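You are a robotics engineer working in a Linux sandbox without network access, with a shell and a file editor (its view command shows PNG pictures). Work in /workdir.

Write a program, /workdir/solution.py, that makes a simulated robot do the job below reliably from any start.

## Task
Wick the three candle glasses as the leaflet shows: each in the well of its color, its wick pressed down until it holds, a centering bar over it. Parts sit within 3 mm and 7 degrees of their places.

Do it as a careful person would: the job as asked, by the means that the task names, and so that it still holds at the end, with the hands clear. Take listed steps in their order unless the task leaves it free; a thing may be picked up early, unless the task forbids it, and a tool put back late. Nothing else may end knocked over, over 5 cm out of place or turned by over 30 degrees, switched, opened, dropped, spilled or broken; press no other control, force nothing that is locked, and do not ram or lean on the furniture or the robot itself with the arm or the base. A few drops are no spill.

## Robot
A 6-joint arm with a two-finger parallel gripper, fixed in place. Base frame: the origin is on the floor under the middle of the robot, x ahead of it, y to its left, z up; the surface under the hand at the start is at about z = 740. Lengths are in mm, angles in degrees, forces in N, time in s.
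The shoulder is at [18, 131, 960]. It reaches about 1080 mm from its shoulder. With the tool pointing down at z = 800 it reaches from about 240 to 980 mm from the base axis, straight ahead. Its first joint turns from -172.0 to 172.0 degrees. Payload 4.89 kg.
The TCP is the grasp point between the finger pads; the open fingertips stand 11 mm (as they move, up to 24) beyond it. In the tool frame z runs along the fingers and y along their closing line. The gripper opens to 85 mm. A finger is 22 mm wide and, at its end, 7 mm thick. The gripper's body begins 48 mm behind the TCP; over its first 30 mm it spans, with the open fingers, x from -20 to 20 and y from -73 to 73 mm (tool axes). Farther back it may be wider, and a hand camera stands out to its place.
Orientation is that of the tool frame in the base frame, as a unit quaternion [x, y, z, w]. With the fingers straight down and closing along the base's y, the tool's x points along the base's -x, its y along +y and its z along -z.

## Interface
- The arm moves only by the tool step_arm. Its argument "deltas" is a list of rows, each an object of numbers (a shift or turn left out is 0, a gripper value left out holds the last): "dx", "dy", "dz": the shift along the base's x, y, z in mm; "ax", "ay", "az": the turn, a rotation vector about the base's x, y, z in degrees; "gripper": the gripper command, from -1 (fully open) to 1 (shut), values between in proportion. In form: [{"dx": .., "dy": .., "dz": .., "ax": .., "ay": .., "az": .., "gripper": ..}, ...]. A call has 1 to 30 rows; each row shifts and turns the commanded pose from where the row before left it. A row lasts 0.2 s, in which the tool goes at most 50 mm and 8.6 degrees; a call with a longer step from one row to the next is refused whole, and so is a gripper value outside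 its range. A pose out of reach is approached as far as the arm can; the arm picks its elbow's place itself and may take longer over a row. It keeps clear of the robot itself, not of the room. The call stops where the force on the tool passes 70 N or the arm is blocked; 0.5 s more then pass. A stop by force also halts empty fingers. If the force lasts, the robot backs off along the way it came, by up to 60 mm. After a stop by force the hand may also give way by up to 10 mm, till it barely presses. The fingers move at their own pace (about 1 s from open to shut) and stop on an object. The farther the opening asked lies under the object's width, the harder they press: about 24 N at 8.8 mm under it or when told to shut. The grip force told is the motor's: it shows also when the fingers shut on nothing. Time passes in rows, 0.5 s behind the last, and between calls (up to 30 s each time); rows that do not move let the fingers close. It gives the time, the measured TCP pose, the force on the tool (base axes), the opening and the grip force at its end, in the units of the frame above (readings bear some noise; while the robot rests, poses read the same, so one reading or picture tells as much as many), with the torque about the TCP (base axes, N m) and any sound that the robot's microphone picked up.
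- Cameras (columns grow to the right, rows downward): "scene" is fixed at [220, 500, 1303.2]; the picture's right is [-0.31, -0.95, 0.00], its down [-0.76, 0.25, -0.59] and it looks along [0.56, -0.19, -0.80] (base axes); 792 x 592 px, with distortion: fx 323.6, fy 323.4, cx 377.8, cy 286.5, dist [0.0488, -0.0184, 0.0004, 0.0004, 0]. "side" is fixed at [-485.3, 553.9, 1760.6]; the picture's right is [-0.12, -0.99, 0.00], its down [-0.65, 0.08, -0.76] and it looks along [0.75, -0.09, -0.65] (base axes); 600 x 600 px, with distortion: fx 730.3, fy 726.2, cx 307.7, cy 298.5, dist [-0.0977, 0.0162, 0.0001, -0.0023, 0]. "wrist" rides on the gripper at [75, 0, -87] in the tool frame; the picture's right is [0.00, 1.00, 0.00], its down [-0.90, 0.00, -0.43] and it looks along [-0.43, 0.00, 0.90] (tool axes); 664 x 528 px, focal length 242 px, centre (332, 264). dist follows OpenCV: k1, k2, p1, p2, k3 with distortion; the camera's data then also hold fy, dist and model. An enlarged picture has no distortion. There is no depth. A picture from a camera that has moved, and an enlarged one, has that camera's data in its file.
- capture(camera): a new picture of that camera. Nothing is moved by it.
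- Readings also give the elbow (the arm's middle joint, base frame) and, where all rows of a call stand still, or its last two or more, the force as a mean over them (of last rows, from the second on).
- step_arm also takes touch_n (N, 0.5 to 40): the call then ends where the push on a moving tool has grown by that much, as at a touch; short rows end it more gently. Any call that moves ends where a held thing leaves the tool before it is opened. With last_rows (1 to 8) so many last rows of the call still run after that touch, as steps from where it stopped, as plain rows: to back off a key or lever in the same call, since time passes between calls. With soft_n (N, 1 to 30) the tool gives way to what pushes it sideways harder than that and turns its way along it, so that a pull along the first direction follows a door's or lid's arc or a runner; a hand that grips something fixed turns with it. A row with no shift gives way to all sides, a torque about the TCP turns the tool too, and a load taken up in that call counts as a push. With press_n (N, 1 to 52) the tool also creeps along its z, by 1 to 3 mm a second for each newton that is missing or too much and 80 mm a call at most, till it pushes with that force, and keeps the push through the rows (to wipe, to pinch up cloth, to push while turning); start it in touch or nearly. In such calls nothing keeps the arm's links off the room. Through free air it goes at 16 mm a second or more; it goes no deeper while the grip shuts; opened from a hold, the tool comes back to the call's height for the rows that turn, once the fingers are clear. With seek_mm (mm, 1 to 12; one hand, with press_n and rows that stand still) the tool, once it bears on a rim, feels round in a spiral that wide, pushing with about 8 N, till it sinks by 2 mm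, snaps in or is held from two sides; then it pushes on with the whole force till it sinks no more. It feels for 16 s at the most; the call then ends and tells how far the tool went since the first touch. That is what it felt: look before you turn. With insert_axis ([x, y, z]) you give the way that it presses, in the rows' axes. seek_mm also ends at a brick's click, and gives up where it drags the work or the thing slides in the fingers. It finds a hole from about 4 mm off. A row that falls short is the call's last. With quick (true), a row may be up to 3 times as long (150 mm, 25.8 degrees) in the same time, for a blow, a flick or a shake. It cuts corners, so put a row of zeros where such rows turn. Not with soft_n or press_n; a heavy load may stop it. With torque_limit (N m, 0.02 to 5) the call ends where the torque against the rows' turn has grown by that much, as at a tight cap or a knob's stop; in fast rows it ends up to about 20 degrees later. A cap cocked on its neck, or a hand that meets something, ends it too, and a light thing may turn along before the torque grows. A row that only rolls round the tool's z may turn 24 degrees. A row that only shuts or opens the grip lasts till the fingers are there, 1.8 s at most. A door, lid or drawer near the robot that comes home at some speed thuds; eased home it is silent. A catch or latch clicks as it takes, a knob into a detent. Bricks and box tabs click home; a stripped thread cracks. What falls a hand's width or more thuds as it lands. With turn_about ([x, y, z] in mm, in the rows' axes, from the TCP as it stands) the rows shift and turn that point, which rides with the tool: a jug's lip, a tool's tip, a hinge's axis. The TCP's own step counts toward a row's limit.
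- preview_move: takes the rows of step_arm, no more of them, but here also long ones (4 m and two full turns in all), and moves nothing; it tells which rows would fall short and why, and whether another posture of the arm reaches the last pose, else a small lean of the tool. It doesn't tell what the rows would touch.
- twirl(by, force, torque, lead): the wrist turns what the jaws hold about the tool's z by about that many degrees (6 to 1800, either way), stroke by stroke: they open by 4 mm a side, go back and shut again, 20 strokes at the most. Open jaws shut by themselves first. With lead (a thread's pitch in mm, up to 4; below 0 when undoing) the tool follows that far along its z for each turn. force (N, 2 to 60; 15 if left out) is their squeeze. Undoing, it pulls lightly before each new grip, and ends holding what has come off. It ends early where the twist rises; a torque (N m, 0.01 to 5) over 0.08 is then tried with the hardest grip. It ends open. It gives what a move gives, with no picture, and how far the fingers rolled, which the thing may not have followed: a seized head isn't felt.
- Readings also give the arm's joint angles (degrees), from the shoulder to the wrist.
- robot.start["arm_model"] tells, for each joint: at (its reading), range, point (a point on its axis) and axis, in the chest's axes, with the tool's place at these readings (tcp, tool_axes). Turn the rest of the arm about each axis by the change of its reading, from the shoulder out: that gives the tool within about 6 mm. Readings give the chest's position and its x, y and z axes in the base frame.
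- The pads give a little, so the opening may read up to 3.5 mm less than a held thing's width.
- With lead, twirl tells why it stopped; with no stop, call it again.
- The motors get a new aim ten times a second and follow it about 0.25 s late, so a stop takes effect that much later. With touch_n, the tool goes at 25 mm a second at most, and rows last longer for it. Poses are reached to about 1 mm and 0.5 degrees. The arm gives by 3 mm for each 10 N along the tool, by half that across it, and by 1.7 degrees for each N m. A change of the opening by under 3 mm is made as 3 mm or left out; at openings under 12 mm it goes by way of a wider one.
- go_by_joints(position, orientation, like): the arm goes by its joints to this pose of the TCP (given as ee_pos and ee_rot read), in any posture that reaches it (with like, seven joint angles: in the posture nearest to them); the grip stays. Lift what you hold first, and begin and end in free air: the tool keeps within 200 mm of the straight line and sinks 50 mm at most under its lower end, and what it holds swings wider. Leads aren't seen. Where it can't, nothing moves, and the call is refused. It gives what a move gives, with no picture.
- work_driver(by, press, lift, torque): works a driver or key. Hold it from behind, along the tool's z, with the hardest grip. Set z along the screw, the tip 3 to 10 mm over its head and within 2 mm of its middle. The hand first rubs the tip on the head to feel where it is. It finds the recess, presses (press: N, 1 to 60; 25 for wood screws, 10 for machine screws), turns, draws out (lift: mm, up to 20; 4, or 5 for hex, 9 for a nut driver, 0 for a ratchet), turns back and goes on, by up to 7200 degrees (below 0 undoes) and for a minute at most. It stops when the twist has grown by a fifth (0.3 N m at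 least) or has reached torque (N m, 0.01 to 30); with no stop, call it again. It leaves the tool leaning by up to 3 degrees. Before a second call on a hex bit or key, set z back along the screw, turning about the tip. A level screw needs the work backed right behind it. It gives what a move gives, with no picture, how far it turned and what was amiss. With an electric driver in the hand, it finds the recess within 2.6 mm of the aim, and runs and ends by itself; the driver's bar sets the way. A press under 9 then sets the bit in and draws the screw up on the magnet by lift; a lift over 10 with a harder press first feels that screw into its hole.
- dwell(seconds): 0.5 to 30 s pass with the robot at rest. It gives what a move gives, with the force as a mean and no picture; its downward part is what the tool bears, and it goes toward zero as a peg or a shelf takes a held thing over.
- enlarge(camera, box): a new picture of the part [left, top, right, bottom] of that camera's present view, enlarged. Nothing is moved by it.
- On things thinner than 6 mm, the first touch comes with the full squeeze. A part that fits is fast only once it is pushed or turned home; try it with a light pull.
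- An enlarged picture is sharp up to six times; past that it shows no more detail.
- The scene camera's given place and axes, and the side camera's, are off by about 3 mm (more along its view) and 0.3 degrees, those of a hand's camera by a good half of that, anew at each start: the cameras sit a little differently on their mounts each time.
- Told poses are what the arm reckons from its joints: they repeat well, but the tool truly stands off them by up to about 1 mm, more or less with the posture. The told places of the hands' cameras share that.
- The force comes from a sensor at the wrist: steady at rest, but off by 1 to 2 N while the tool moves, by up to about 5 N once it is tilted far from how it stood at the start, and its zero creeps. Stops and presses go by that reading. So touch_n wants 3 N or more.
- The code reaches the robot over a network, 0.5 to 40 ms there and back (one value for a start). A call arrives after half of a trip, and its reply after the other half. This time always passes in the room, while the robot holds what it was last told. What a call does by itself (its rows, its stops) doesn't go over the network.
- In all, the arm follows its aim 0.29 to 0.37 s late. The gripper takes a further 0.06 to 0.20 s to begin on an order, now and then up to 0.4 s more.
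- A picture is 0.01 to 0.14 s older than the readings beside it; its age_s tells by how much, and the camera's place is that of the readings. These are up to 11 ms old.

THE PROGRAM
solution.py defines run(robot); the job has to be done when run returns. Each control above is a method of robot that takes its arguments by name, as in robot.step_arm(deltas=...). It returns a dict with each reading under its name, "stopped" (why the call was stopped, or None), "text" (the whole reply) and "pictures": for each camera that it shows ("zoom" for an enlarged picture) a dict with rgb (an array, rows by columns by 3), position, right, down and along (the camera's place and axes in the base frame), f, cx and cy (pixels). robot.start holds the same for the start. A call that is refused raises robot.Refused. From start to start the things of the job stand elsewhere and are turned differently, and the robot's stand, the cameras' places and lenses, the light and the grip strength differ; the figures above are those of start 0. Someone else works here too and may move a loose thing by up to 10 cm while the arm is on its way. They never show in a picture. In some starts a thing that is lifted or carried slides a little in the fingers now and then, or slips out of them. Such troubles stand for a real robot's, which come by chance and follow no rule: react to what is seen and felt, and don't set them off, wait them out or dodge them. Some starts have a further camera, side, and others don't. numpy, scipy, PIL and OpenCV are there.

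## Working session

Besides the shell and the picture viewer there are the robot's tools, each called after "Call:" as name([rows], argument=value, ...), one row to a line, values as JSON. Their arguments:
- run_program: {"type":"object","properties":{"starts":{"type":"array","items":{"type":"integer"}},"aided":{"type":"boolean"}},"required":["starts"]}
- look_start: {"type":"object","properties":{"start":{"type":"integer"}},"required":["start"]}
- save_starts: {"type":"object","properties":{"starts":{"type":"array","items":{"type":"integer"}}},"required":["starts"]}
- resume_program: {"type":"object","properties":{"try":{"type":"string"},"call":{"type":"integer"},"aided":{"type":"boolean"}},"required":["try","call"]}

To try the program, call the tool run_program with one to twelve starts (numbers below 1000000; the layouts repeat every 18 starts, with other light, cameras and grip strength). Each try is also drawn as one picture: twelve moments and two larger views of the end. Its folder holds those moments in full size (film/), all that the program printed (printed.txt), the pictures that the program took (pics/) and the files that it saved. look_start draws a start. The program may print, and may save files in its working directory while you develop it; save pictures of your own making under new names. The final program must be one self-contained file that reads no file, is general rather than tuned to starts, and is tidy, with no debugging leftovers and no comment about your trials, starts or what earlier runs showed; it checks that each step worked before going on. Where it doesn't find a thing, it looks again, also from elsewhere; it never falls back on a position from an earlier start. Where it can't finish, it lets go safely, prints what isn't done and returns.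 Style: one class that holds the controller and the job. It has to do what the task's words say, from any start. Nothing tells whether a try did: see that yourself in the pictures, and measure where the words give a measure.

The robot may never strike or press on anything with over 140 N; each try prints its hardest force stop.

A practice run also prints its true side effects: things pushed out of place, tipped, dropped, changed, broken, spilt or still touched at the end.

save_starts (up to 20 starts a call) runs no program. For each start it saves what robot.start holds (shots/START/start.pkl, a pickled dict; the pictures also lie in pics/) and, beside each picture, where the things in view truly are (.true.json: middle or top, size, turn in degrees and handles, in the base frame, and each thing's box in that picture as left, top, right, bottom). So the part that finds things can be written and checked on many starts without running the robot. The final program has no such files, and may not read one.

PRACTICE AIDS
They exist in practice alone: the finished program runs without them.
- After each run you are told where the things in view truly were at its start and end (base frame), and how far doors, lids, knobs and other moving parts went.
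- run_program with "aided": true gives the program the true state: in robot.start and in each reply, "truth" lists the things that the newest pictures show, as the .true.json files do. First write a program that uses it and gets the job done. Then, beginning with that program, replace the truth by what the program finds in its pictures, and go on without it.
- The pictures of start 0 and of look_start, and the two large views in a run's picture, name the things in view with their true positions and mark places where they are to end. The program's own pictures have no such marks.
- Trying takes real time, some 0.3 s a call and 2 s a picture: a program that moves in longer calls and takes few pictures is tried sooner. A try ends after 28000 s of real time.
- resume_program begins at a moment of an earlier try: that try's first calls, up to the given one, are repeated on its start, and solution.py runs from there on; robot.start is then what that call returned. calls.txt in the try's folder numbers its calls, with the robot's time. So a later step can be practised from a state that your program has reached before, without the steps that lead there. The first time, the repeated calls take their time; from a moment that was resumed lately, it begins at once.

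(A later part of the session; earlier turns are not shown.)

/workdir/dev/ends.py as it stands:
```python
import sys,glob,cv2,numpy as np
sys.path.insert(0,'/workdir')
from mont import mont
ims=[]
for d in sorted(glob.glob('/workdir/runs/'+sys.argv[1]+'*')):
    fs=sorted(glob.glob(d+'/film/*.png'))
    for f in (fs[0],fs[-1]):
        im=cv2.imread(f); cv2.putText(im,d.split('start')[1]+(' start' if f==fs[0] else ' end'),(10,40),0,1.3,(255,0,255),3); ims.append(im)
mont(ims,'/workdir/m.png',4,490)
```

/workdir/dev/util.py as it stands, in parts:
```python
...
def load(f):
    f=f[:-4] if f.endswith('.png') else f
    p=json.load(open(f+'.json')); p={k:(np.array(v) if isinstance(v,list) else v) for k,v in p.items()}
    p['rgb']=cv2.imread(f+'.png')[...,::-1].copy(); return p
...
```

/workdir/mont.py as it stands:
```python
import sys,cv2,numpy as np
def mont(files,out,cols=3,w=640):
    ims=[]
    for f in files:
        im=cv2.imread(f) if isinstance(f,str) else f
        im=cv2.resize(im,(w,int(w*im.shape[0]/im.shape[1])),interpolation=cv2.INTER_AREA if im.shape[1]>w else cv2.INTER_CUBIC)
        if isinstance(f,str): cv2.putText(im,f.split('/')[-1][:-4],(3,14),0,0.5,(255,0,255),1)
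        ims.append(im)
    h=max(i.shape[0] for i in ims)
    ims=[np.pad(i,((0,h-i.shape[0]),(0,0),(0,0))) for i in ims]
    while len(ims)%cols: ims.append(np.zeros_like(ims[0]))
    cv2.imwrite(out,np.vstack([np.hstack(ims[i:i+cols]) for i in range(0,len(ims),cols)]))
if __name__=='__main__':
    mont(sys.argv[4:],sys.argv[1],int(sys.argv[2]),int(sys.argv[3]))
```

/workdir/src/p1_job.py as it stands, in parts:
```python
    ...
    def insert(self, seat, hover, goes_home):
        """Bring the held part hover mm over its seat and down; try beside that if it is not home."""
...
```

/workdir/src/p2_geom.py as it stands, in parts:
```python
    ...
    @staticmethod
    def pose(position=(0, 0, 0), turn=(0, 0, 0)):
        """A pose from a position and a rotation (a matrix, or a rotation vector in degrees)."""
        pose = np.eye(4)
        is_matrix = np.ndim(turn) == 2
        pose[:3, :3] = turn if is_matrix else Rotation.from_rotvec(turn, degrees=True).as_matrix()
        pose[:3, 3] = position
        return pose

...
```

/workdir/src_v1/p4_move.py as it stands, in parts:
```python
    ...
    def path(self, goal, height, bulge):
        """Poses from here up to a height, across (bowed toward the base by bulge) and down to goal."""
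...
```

Call:
run_program(starts=[4022,4023,4024,4025,4026,4027,4028,4029,4030,4031], aided=false)

```text
start 4022: the program ran to its end; ended at 843 s after 479 calls; force stops 0; side effects: none; picture: runs/046_start4022/film.png
truly, at the start (base frame, mm): yellow candle glass middle [405.0, 483.0, 773.0], turned -23.0 degrees; green candle glass middle [411.0, 658.0, 773.0], turned 51.0 degrees; blue candle glass middle [315.0, 339.0, 773.0], turned -84.0 degrees; centering bar middle [505.0, 381.0, 747.0], turned 18.0 degrees; centering bar middle [954.0, 351.0, 747.0], turned -157.0 degrees; centering bar middle [688.0, 345.0, 747.0], turned -167.0 degrees; candle wick middle [734.0, 278.0, 801.0], turned -31.0 degrees; candle wick middle [786.0, 247.0, 801.0], turned -31.0 degrees; candle wick middle [837.0, 216.0, 801.0], turned -31.0 degrees; wick stand middle [786.0, 247.0, 749.0], turned -31.0 degrees
truly, at the end (base frame, mm): yellow candle glass middle [481.0, 551.0, 781.0], turned -40.0 degrees; green candle glass middle [552.0, 481.0, 781.0], turned 63.0 degrees; blue candle glass middle [622.0, 410.0, 781.0], turned -108.0 degrees; centering bar middle [481.0, 552.0, 817.0], turned -45.0 degrees; centering bar middle [622.0, 410.0, 817.0], turned -46.0 degrees; centering bar middle [552.0, 481.0, 817.0], turned 135.0 degrees; candle wick middle [481.0, 551.0, 810.0], turned 6.0 degrees; candle wick middle [552.0, 481.0, 810.0], turned -1.0 degrees; candle wick middle [622.0, 410.0, 810.0], turned -10.0 degrees; wicking leaflet middle [780.0, 590.0, 873.0], turned -45.0 degrees; wick stand middle [786.0, 247.0, 749.0], turned -31.0 degrees
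yellow bar: it does not show in the hand
All three glasses are wicked.

start 4023: the program ran to its end; ended at 813 s after 475 calls; force stops 0; side effects: none; picture: runs/046_start4023/film.png
truly, at the start (base frame, mm): yellow candle glass middle [258.0, 716.0, 773.0], turned -114.0 degrees; green candle glass middle [291.0, 632.0, 773.0], turned 41.0 degrees; blue candle glass middle [482.0, 419.0, 773.0], turned 13.0 degrees; centering bar middle [876.0, 142.0, 747.0], turned 138.0 degrees; centering bar middle [966.0, 158.0, 747.0], turned 58.0 degrees; centering bar middle [729.0, 432.0, 747.0], turned 118.0 degrees; candle wick middle [681.0, 273.0, 801.0], turned -52.0 degrees; candle wick middle [718.0, 226.0, 801.0], turned -52.0 degrees; candle wick middle [755.0, 179.0, 801.0], turned -52.0 degrees
truly, at the end (base frame, mm): yellow candle glass middle [516.0, 517.0, 781.0], turned 162.0 degrees; green candle glass middle [586.0, 446.0, 781.0], turned -18.0 degrees; blue candle glass middle [657.0, 375.0, 781.0], turned 33.0 degrees; centering bar middle [587.0, 445.0, 817.0], turned 135.0 degrees; centering bar middle [657.0, 376.0, 817.0], turned -45.0 degrees; centering bar middle [517.0, 517.0, 817.0], turned 135.0 degrees; candle wick middle [516.0, 517.0, 810.0], turned -34.0 degrees; candle wick middle [586.0, 446.0, 810.0], turned -37.0 degrees; candle wick middle [657.0, 375.0, 810.0], turned -46.0 degrees; wick stand middle [718.0, 226.0, 749.0], turned -52.0 degrees; wicking leaflet middle [743.0, 650.0, 873.0], turned -45.0 degrees
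yellow glass: it is not where it was
All three glasses are wicked.

start 4024: the program ran to its end; ended at 737 s after 435 calls; force stops 0; side effects: none; picture: runs/046_start4024/film.png
truly, at the start (base frame, mm): yellow candle glass middle [516.0, 832.0, 773.0], turned 137.0 degrees; green candle glass middle [372.0, 506.0, 773.0], turned -164.0 degrees; blue candle glass middle [321.0, 806.0, 773.0], turned -110.0 degrees; centering bar middle [489.0, 535.0, 747.0], turned 31.0 degrees; centering bar middle [566.0, 439.0, 747.0], turned -114.0 degrees; centering bar middle [652.0, 351.0, 747.0], turned -35.0 degrees; candle wick middle [714.0, 465.0, 801.0], turned -55.0 degrees; candle wick middle [748.0, 416.0, 801.0], turned -55.0 degrees; candle wick middle [783.0, 367.0, 801.0], turned -55.0 degrees; wick stand middle [748.0, 416.0, 749.0], turned -55.0 degrees
truly, at the end (base frame, mm): yellow candle glass middle [481.0, 764.0, 781.0], turned 129.0 degrees; green candle glass middle [551.0, 693.0, 781.0], turned -131.0 degrees; blue candle glass middle [622.0, 623.0, 781.0], turned -102.0 degrees; centering bar middle [481.0, 765.0, 817.0], turned -45.0 degrees; centering bar middle [552.0, 693.0, 817.0], turned -45.0 degrees; centering bar middle [622.0, 623.0, 817.0], turned -44.0 degrees; candle wick middle [481.0, 764.0, 810.0], turned -17.0 degrees; candle wick middle [551.0, 693.0, 810.0], turned -19.0 degrees; candle wick middle [622.0, 623.0, 810.0], turned -34.0 degrees; wicking leaflet middle [713.0, 873.0, 873.0], turned -42.0 degrees; wick stand middle [748.0, 416.0, 749.0], turned -55.0 degrees
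All three glasses are wicked.

start 4025: the program ran to its end; ended at 753 s after 451 calls; force stops 0; side effects: none; picture: runs/046_start4025/film.png
truly, at the start (base frame, mm): yellow candle glass middle [503.0, 698.0, 773.0], turned -12.0 degrees; green candle glass middle [211.0, 918.0, 773.0], turned 88.0 degrees; blue candle glass middle [292.0, 786.0, 773.0], turned 119.0 degrees; centering bar middle [670.0, 382.0, 747.0], turned -125.0 degrees; centering bar middle [302.0, 510.0, 747.0], turned -151.0 degrees; centering bar middle [494.0, 454.0, 747.0], turned 48.0 degrees; candle wick middle [681.0, 550.0, 801.0], turned -45.0 degrees; candle wick middle [723.0, 507.0, 801.0], turned -45.0 degrees; candle wick middle [765.0, 465.0, 801.0], turned -45.0 degrees
truly, at the end (base frame, mm): yellow candle glass middle [411.0, 693.0, 781.0], turned -4.0 degrees; green candle glass middle [481.0, 622.0, 781.0], turned 97.0 degrees; blue candle glass middle [552.0, 551.0, 781.0], turned 117.0 degrees; centering bar middle [552.0, 550.0, 817.0], turned 135.0 degrees; centering bar middle [481.0, 621.0, 817.0], turned 134.0 degrees; centering bar middle [411.0, 693.0, 817.0], turned 134.0 degrees; candle wick middle [411.0, 693.0, 810.0], turned -21.0 degrees; candle wick middle [481.0, 622.0, 810.0], turned -24.0 degrees; candle wick middle [552.0, 551.0, 810.0], turned -34.0 degrees; wicking leaflet middle [733.0, 726.0, 873.0], turned -40.0 degrees; wick stand middle [723.0, 507.0, 749.0], turned -45.0 degrees
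green glass: it is not where it was
All three glasses are wicked.

start 4026: the program ran to its end; ended at 781 s after 452 calls; force stops 0; side effects: none; picture: runs/046_start4026/film.png
truly, at the start (base frame, mm): yellow candle glass middle [419.0, 690.0, 773.0], turned -63.0 degrees; green candle glass middle [298.0, 458.0, 773.0], turned 157.0 degrees; blue candle glass middle [427.0, 322.0, 773.0], turned 78.0 degrees; centering bar middle [643.0, 441.0, 747.0], turned -130.0 degrees; centering bar middle [514.0, 201.0, 747.0], turned -127.0 degrees; centering bar middle [723.0, 364.0, 747.0], turned -150.0 degrees; candle wick middle [716.0, 225.0, 801.0], turned -65.0 degrees; candle wick middle [741.0, 171.0, 801.0], turned -65.0 degrees; candle wick middle [766.0, 116.0, 801.0], turned -65.0 degrees; wick stand middle [741.0, 171.0, 749.0], turned -65.0 degrees
truly, at the end (base frame, mm): yellow candle glass middle [446.0, 516.0, 781.0], turned -82.0 degrees; green candle glass middle [516.0, 446.0, 781.0], turned 128.0 degrees; blue candle glass middle [586.0, 375.0, 781.0], turned 66.0 degrees; centering bar middle [445.0, 517.0, 817.0], turned -45.0 degrees; centering bar middle [587.0, 375.0, 817.0], turned 135.0 degrees; centering bar middle [516.0, 445.0, 817.0], turned 135.0 degrees; candle wick middle [446.0, 516.0, 810.0], turned -29.0 degrees; candle wick middle [516.0, 446.0, 810.0], turned -38.0 degrees; candle wick middle [586.0, 375.0, 810.0], turned -46.0 degrees; wicking leaflet middle [716.0, 620.0, 873.0], turned -48.0 degrees; wick stand middle [741.0, 171.0, 749.0], turned -65.0 degrees
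blue bar: it slipped out of the fingers
All three glasses are wicked.

start 4027: the program ran to its end; ended at 825 s after 463 calls; force stops 0; side effects: none; picture: runs/046_start4027/film.png
truly, at the start (base frame, mm): yellow candle glass middle [363.0, 363.0, 773.0], turned 145.0 degrees; green candle glass middle [224.0, 557.0, 773.0], turned -165.0 degrees; blue candle glass middle [406.0, 602.0, 773.0], turned 171.0 degrees; centering bar middle [474.0, 243.0, 747.0], turned -63.0 degrees; centering bar middle [718.0, 369.0, 747.0], turned -24.0 degrees; centering bar middle [622.0, 78.0, 747.0], turned 40.0 degrees; candle wick middle [748.0, 211.0, 801.0], turned -30.0 degrees; candle wick middle [800.0, 181.0, 801.0], turned -30.0 degrees; candle wick middle [851.0, 151.0, 801.0], turned -30.0 degrees
truly, at the end (base frame, mm): yellow candle glass middle [481.0, 480.0, 781.0], turned 156.0 degrees; green candle glass middle [552.0, 410.0, 781.0], turned 152.0 degrees; blue candle glass middle [622.0, 339.0, 781.0], turned 137.0 degrees; centering bar middle [551.0, 409.0, 817.0], turned -45.0 degrees; centering bar middle [481.0, 481.0, 817.0], turned -45.0 degrees; centering bar middle [622.0, 338.0, 817.0], turned -44.0 degrees; candle wick middle [481.0, 480.0, 810.0], turned 0.0 degrees; candle wick middle [552.0, 410.0, 810.0], turned -1.0 degrees; candle wick middle [622.0, 339.0, 810.0], turned -6.0 degrees; wicking leaflet middle [739.0, 588.0, 873.0], turned -45.0 degrees; wick stand middle [799.0, 180.0, 749.0], turned -30.0 degrees
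green bar: the fingers did not close on it
All three glasses are wicked.

start 4028: the program ran to its end; ended at 704 s after 427 calls; force stops 0; side effects: none; picture: runs/046_start4028/film.png
truly, at the start (base frame, mm): yellow candle glass middle [265.0, 511.0, 773.0], turned -169.0 degrees; green candle glass middle [515.0, 616.0, 773.0], turned 174.0 degrees; blue candle glass middle [425.0, 718.0, 773.0], turned -98.0 degrees; centering bar middle [597.0, 331.0, 747.0], turned 120.0 degrees; centering bar middle [613.0, 120.0, 747.0], turned -36.0 degrees; centering bar middle [524.0, 401.0, 747.0], turned 138.0 degrees; candle wick middle [735.0, 455.0, 801.0], turned -62.0 degrees; candle wick middle [763.0, 402.0, 801.0], turned -62.0 degrees; candle wick middle [791.0, 348.0, 801.0], turned -62.0 degrees; wick stand middle [763.0, 402.0, 749.0], turned -62.0 degrees
truly, at the end (base frame, mm): yellow candle glass middle [410.0, 622.0, 781.0], turned 150.0 degrees; green candle glass middle [481.0, 551.0, 781.0], turned 145.0 degrees; blue candle glass middle [552.0, 481.0, 781.0], turned -152.0 degrees; centering bar middle [480.0, 551.0, 817.0], turned 135.0 degrees; centering bar middle [552.0, 481.0, 817.0], turned -44.0 degrees; centering bar middle [410.0, 621.0, 817.0], turned 135.0 degrees; candle wick middle [410.0, 622.0, 810.0], turned -39.0 degrees; candle wick middle [481.0, 551.0, 810.0], turned -27.0 degrees; candle wick middle [552.0, 481.0, 810.0], turned -38.0 degrees; wicking leaflet middle [668.0, 734.0, 873.0], turned -46.0 degrees; wick stand middle [763.0, 402.0, 749.0], turned -62.0 degrees
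All three glasses are wicked.

start 4029: the program ran to its end; ended at 768 s after 446 calls; force stops 0; side effects: none; picture: runs/046_start4029/film.png
truly, at the start (base frame, mm): yellow candle glass middle [384.0, 359.0, 773.0], turned -143.0 degrees; green candle glass middle [309.0, 580.0, 773.0], turned 26.0 degrees; blue candle glass middle [457.0, 610.0, 773.0], turned -81.0 degrees; centering bar middle [722.0, -7.0, 747.0], turned 47.0 degrees; centering bar middle [556.0, 184.0, 747.0], turned -144.0 degrees; centering bar middle [804.0, 159.0, 747.0], turned -122.0 degrees; candle wick middle [734.0, 389.0, 801.0], turned -54.0 degrees; candle wick middle [769.0, 340.0, 801.0], turned -54.0 degrees; candle wick middle [804.0, 292.0, 801.0], turned -54.0 degrees; wick stand middle [769.0, 340.0, 749.0], turned -54.0 degrees
truly, at the end (base frame, mm): yellow candle glass middle [445.0, 517.0, 781.0], turned -130.0 degrees; green candle glass middle [516.0, 446.0, 781.0], turned -12.0 degrees; blue candle glass middle [587.0, 375.0, 781.0], turned -112.0 degrees; centering bar middle [587.0, 376.0, 817.0], turned -45.0 degrees; centering bar middle [446.0, 517.0, 817.0], turned 135.0 degrees; centering bar middle [515.0, 447.0, 817.0], turned 135.0 degrees; candle wick middle [445.0, 517.0, 810.0], turned -29.0 degrees; candle wick middle [516.0, 446.0, 810.0], turned -39.0 degrees; candle wick middle [587.0, 375.0, 810.0], turned -50.0 degrees; wick stand middle [769.0, 340.0, 749.0], turned -54.0 degrees; wicking leaflet middle [689.0, 637.0, 873.0], turned -45.0 degrees
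All three glasses are wicked.

start 4030: the program ran to its end; ended at 745 s after 438 calls; force stops 0; side effects: none; picture: runs/046_start4030/film.png
truly, at the start (base frame, mm): yellow candle glass middle [474.0, 641.0, 773.0], turned 34.0 degrees; green candle glass middle [566.0, 800.0, 773.0], turned 105.0 degrees; blue candle glass middle [435.0, 730.0, 773.0], turned 69.0 degrees; centering bar middle [661.0, 450.0, 747.0], turned -20.0 degrees; centering bar middle [607.0, 347.0, 747.0], turned 69.0 degrees; centering bar middle [741.0, 262.0, 747.0], turned -147.0 degrees; candle wick middle [814.0, 434.0, 801.0], turned -54.0 degrees; candle wick middle [849.0, 385.0, 801.0], turned -54.0 degrees; candle wick middle [884.0, 337.0, 801.0], turned -54.0 degrees
truly, at the end (base frame, mm): yellow candle glass middle [587.0, 658.0, 781.0], turned 11.0 degrees; green candle glass middle [657.0, 587.0, 781.0], turned 65.0 degrees; blue candle glass middle [728.0, 517.0, 781.0], turned 15.0 degrees; centering bar middle [587.0, 658.0, 817.0], turned -45.0 degrees; centering bar middle [657.0, 587.0, 817.0], turned 134.0 degrees; centering bar middle [728.0, 516.0, 817.0], turned 135.0 degrees; candle wick middle [587.0, 658.0, 810.0], turned -32.0 degrees; candle wick middle [657.0, 587.0, 810.0], turned -33.0 degrees; candle wick middle [728.0, 517.0, 810.0], turned -42.0 degrees; wicking leaflet middle [891.0, 668.0, 873.0], turned -33.0 degrees; wick stand middle [849.0, 385.0, 749.0], turned -54.0 degrees
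All three glasses are wicked.

start 4031: the program ran to its end; ended at 731 s after 450 calls; force stops 0; side effects: none; picture: runs/046_start4031/film.png
truly, at the start (base frame, mm): yellow candle glass middle [472.0, 748.0, 773.0], turned 41.0 degrees; green candle glass middle [300.0, 745.0, 773.0], turned -149.0 degrees; blue candle glass middle [672.0, 500.0, 773.0], turned -103.0 degrees; centering bar middle [753.0, 399.0, 747.0], turned -42.0 degrees; centering bar middle [405.0, 383.0, 747.0], turned -126.0 degrees; centering bar middle [637.0, 262.0, 747.0], turned 7.0 degrees; candle wick middle [761.0, 274.0, 801.0], turned -29.0 degrees; candle wick middle [814.0, 245.0, 801.0], turned -29.0 degrees; candle wick middle [866.0, 216.0, 801.0], turned -29.0 degrees
truly, at the end (base frame, mm): yellow candle glass middle [516.0, 516.0, 781.0], turned 29.0 degrees; green candle glass middle [586.0, 445.0, 781.0], turned 156.0 degrees; blue candle glass middle [657.0, 375.0, 781.0], turned -117.0 degrees; centering bar middle [516.0, 516.0, 817.0], turned -45.0 degrees; centering bar middle [657.0, 375.0, 817.0], turned 135.0 degrees; centering bar middle [587.0, 445.0, 817.0], turned -46.0 degrees; candle wick middle [516.0, 516.0, 810.0], turned 10.0 degrees; candle wick middle [586.0, 445.0, 810.0], turned -4.0 degrees; candle wick middle [657.0, 375.0, 810.0], turned -3.0 degrees; wicking leaflet middle [780.0, 623.0, 873.0], turned -44.0 degrees; wick stand middle [814.0, 245.0, 749.0], turned -29.0 degrees
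All three glasses are wicked.
```

```bash
cd /workdir && for b in 045 046; do rm -f m.png; python3 dev/ends.py $b; python3 -c "
import cv2; a=cv2.imread('m.png'); cv2.imwrite('m_$b.png',cv2.resize(a,None,fx=.8,fy=.8,interpolation=cv2.INTER_AREA))"; done; python3 - <<'E'
import sys,glob,cv2,numpy as np
sys.path.insert(0,'/workdir')
from mont import mont
def tile(f,tag):
    im=cv2.imread(f); h,w=im.shape[:2]; s=min(528/h,664/w); im=cv2.resize(im,None,fx=s,fy=s); c=np.zeros((528,664,3),np.uint8); c[:min(im.shape[0],528),:min(im.shape[1],664)]=im[:528,:664]
    cv2.putText(c,tag+' '+f.split('/')[-1].split('_')[0],(10,50),0,1.6,(255,0,255),4); return c
ims=[]
for d in ('045_start4021','046_start4022','046_start4026','046_start4027'):
    fs=sorted((f for f in glob.glob('/workdir/runs/%s/pics/*.png'%d) if 'scene' not in f and 'side' not in f),key=lambda f:int(f.split('/')[-1].split('_')[0]))
    w=[i for i,f in enumerate(fs) if 'wrist' in f]
    last=w[-4:]
    print(d,[fs[i].split('/')[-1] for i in last],len(fs))
    # the retry is the wide view followed by the six search views and a measure view: find it by the call log gaps
    import json
    def recov(i): 
        p=[np.array(json.load(open(f[:-4]+'.json'))['position']) for f in fs[i+1:i+4]]
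        return len(p)==3 and all('zoom' in f for f in fs[i+1:i+4]) and min(np.linalg.norm(p[0]-p[1]),np.linalg.norm(p[1]-p[2]))>120
    k=[i for i in last if recov(i)][0]
    ims+=[tile(f,d[-4:]) for f in fs[k-4:k+1]+[fs[k+5]]]
mont(ims,'/workdir/m.png',6,300)
E
```

```text
045_start4021 ['361_wrist.png', '408_wrist.png', '422_wrist.png', '476_wrist.png'] 163
046_start4022 ['332_wrist.png', '362_wrist.png', '428_wrist.png', '471_wrist.png'] 161
046_start4026 ['327_wrist.png', '373_wrist.png', '416_wrist.png', '433_wrist.png'] 150
046_start4027 ['348_wrist.png', '400_wrist.png', '413_wrist.png', '465_wrist.png'] 158
```

View /workdir/m_046.png

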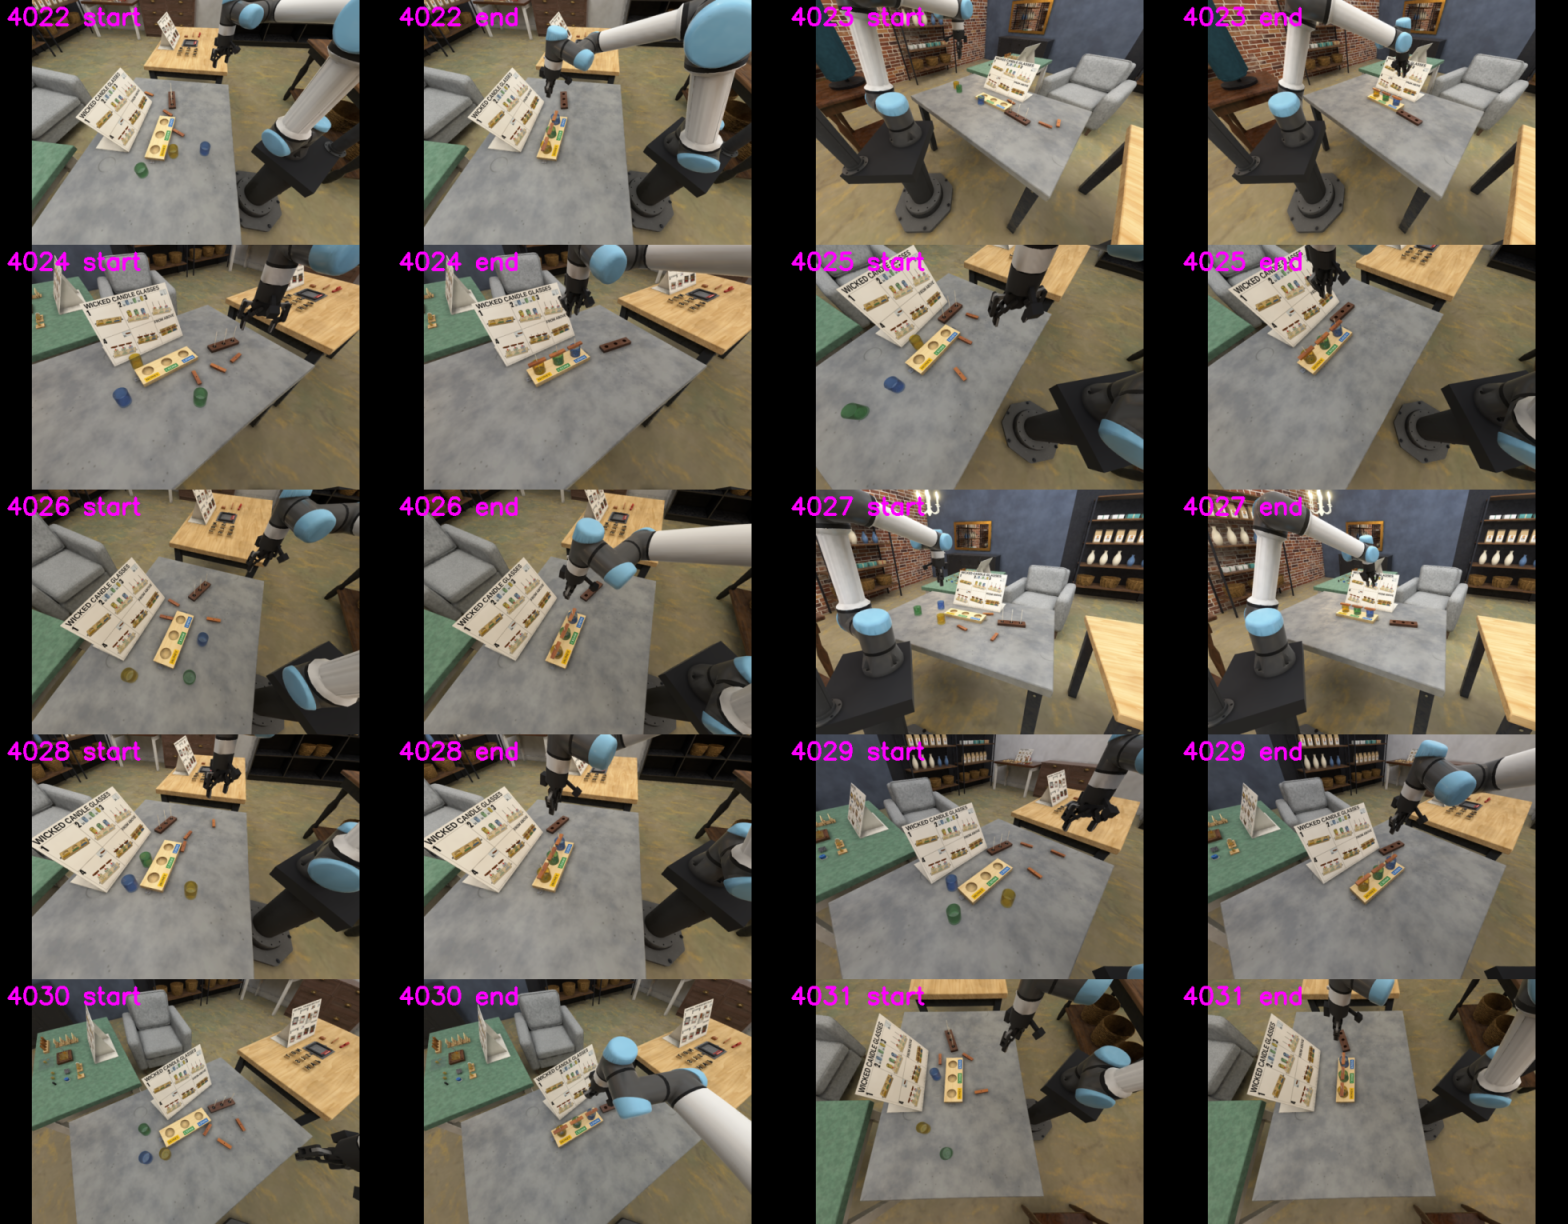

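View /workdir/m_045.png

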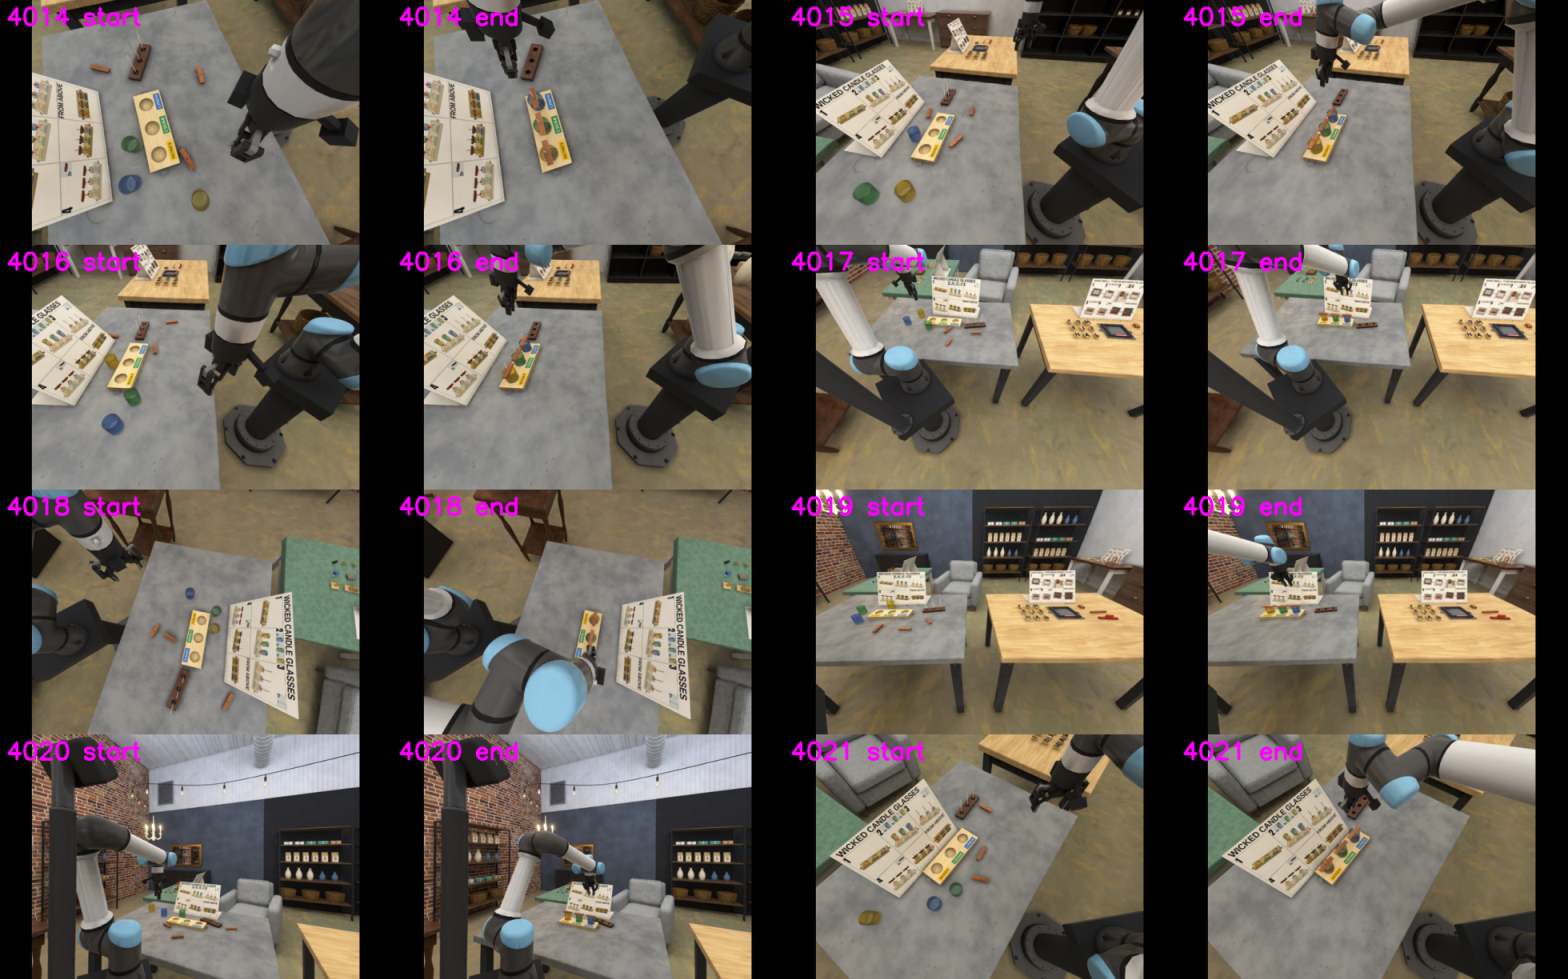

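View /workdir/m.png

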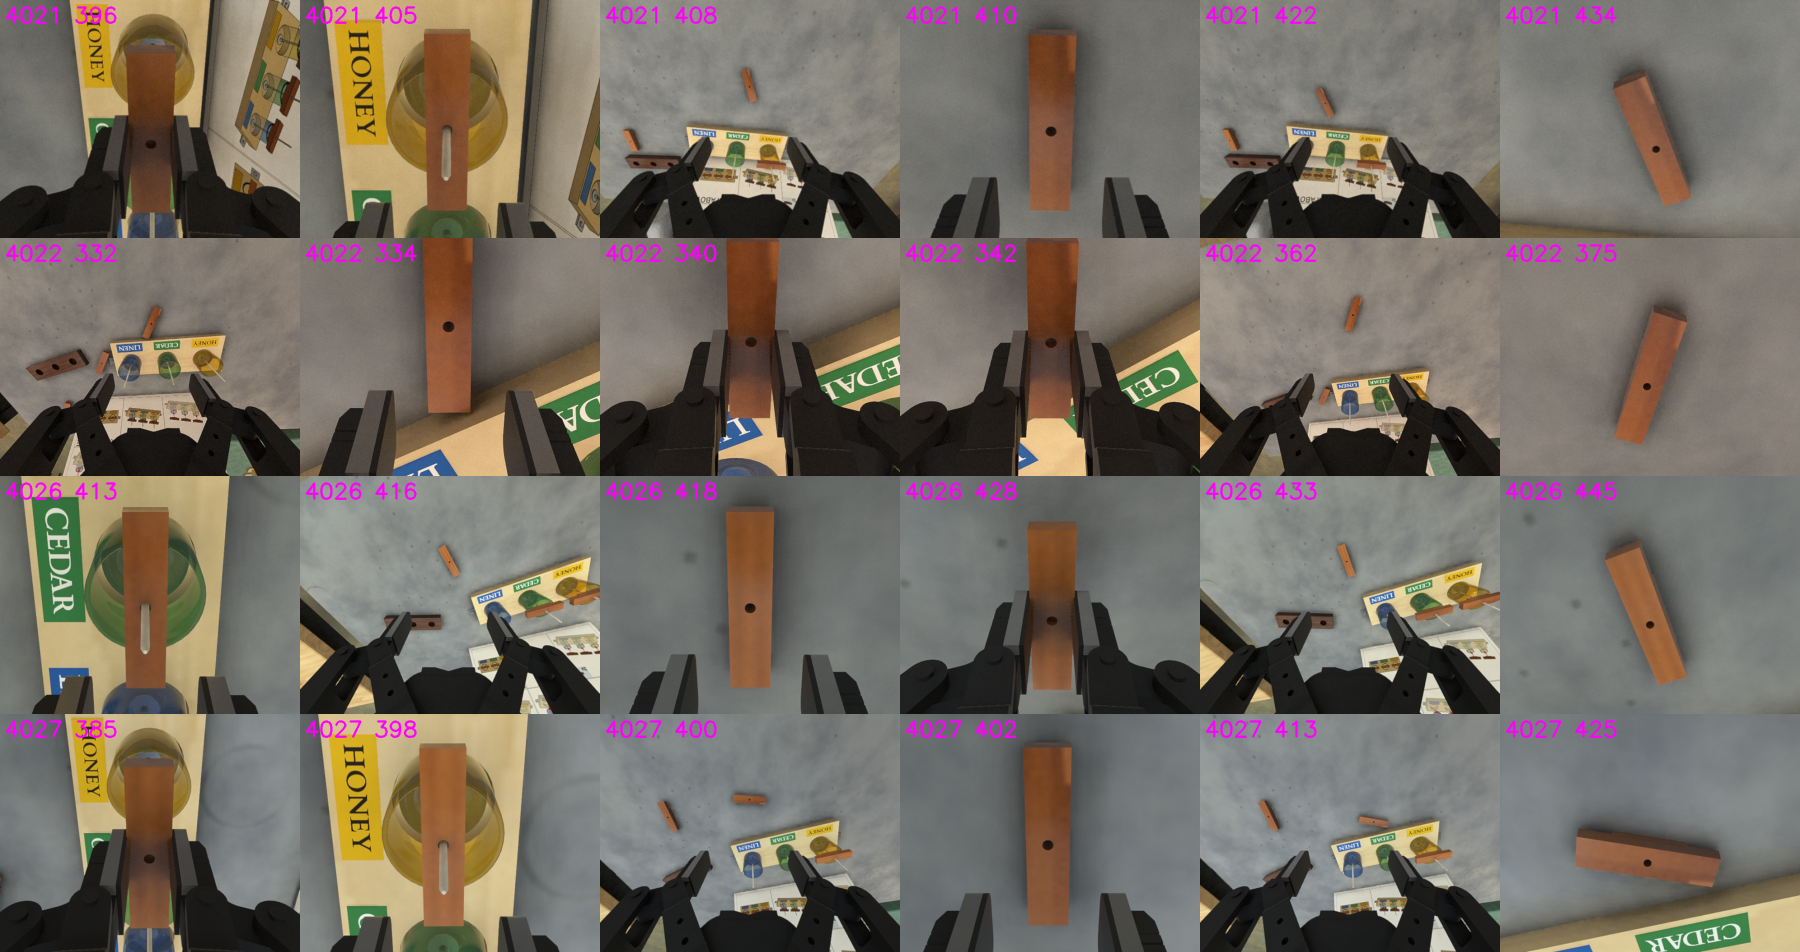

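```bash
cd /workdir && md5sum solution.py final_v4.py && python3 -c "import ast;t=ast.parse(open('solution.py').read());print([ (type(n).__name__, getattr(n,'name','')) for n in t.body if isinstance(n,(ast.ClassDef,ast.FunctionDef))])" && wc -l solution.py && grep -nE "open\(|pickle|truth|imwrite|\.save\(|np\.load|json" solution.py; echo "--- prints"; grep -n "print(" solution.py
```

```text
da2eaf30fe334e52787353d1c8332cc1  solution.py
da2eaf30fe334e52787353d1c8332cc1  final_v4.py
[('ClassDef', 'CandleWicker'), ('FunctionDef', 'run')]
1457 solution.py
--- prints
86:            print(f"Stopped: {trouble}.")
88:        print(f"Not done: {left}." if steps else "All three glasses are wicked.")
107:                print(f"{colour} {part}: {trouble}")
```

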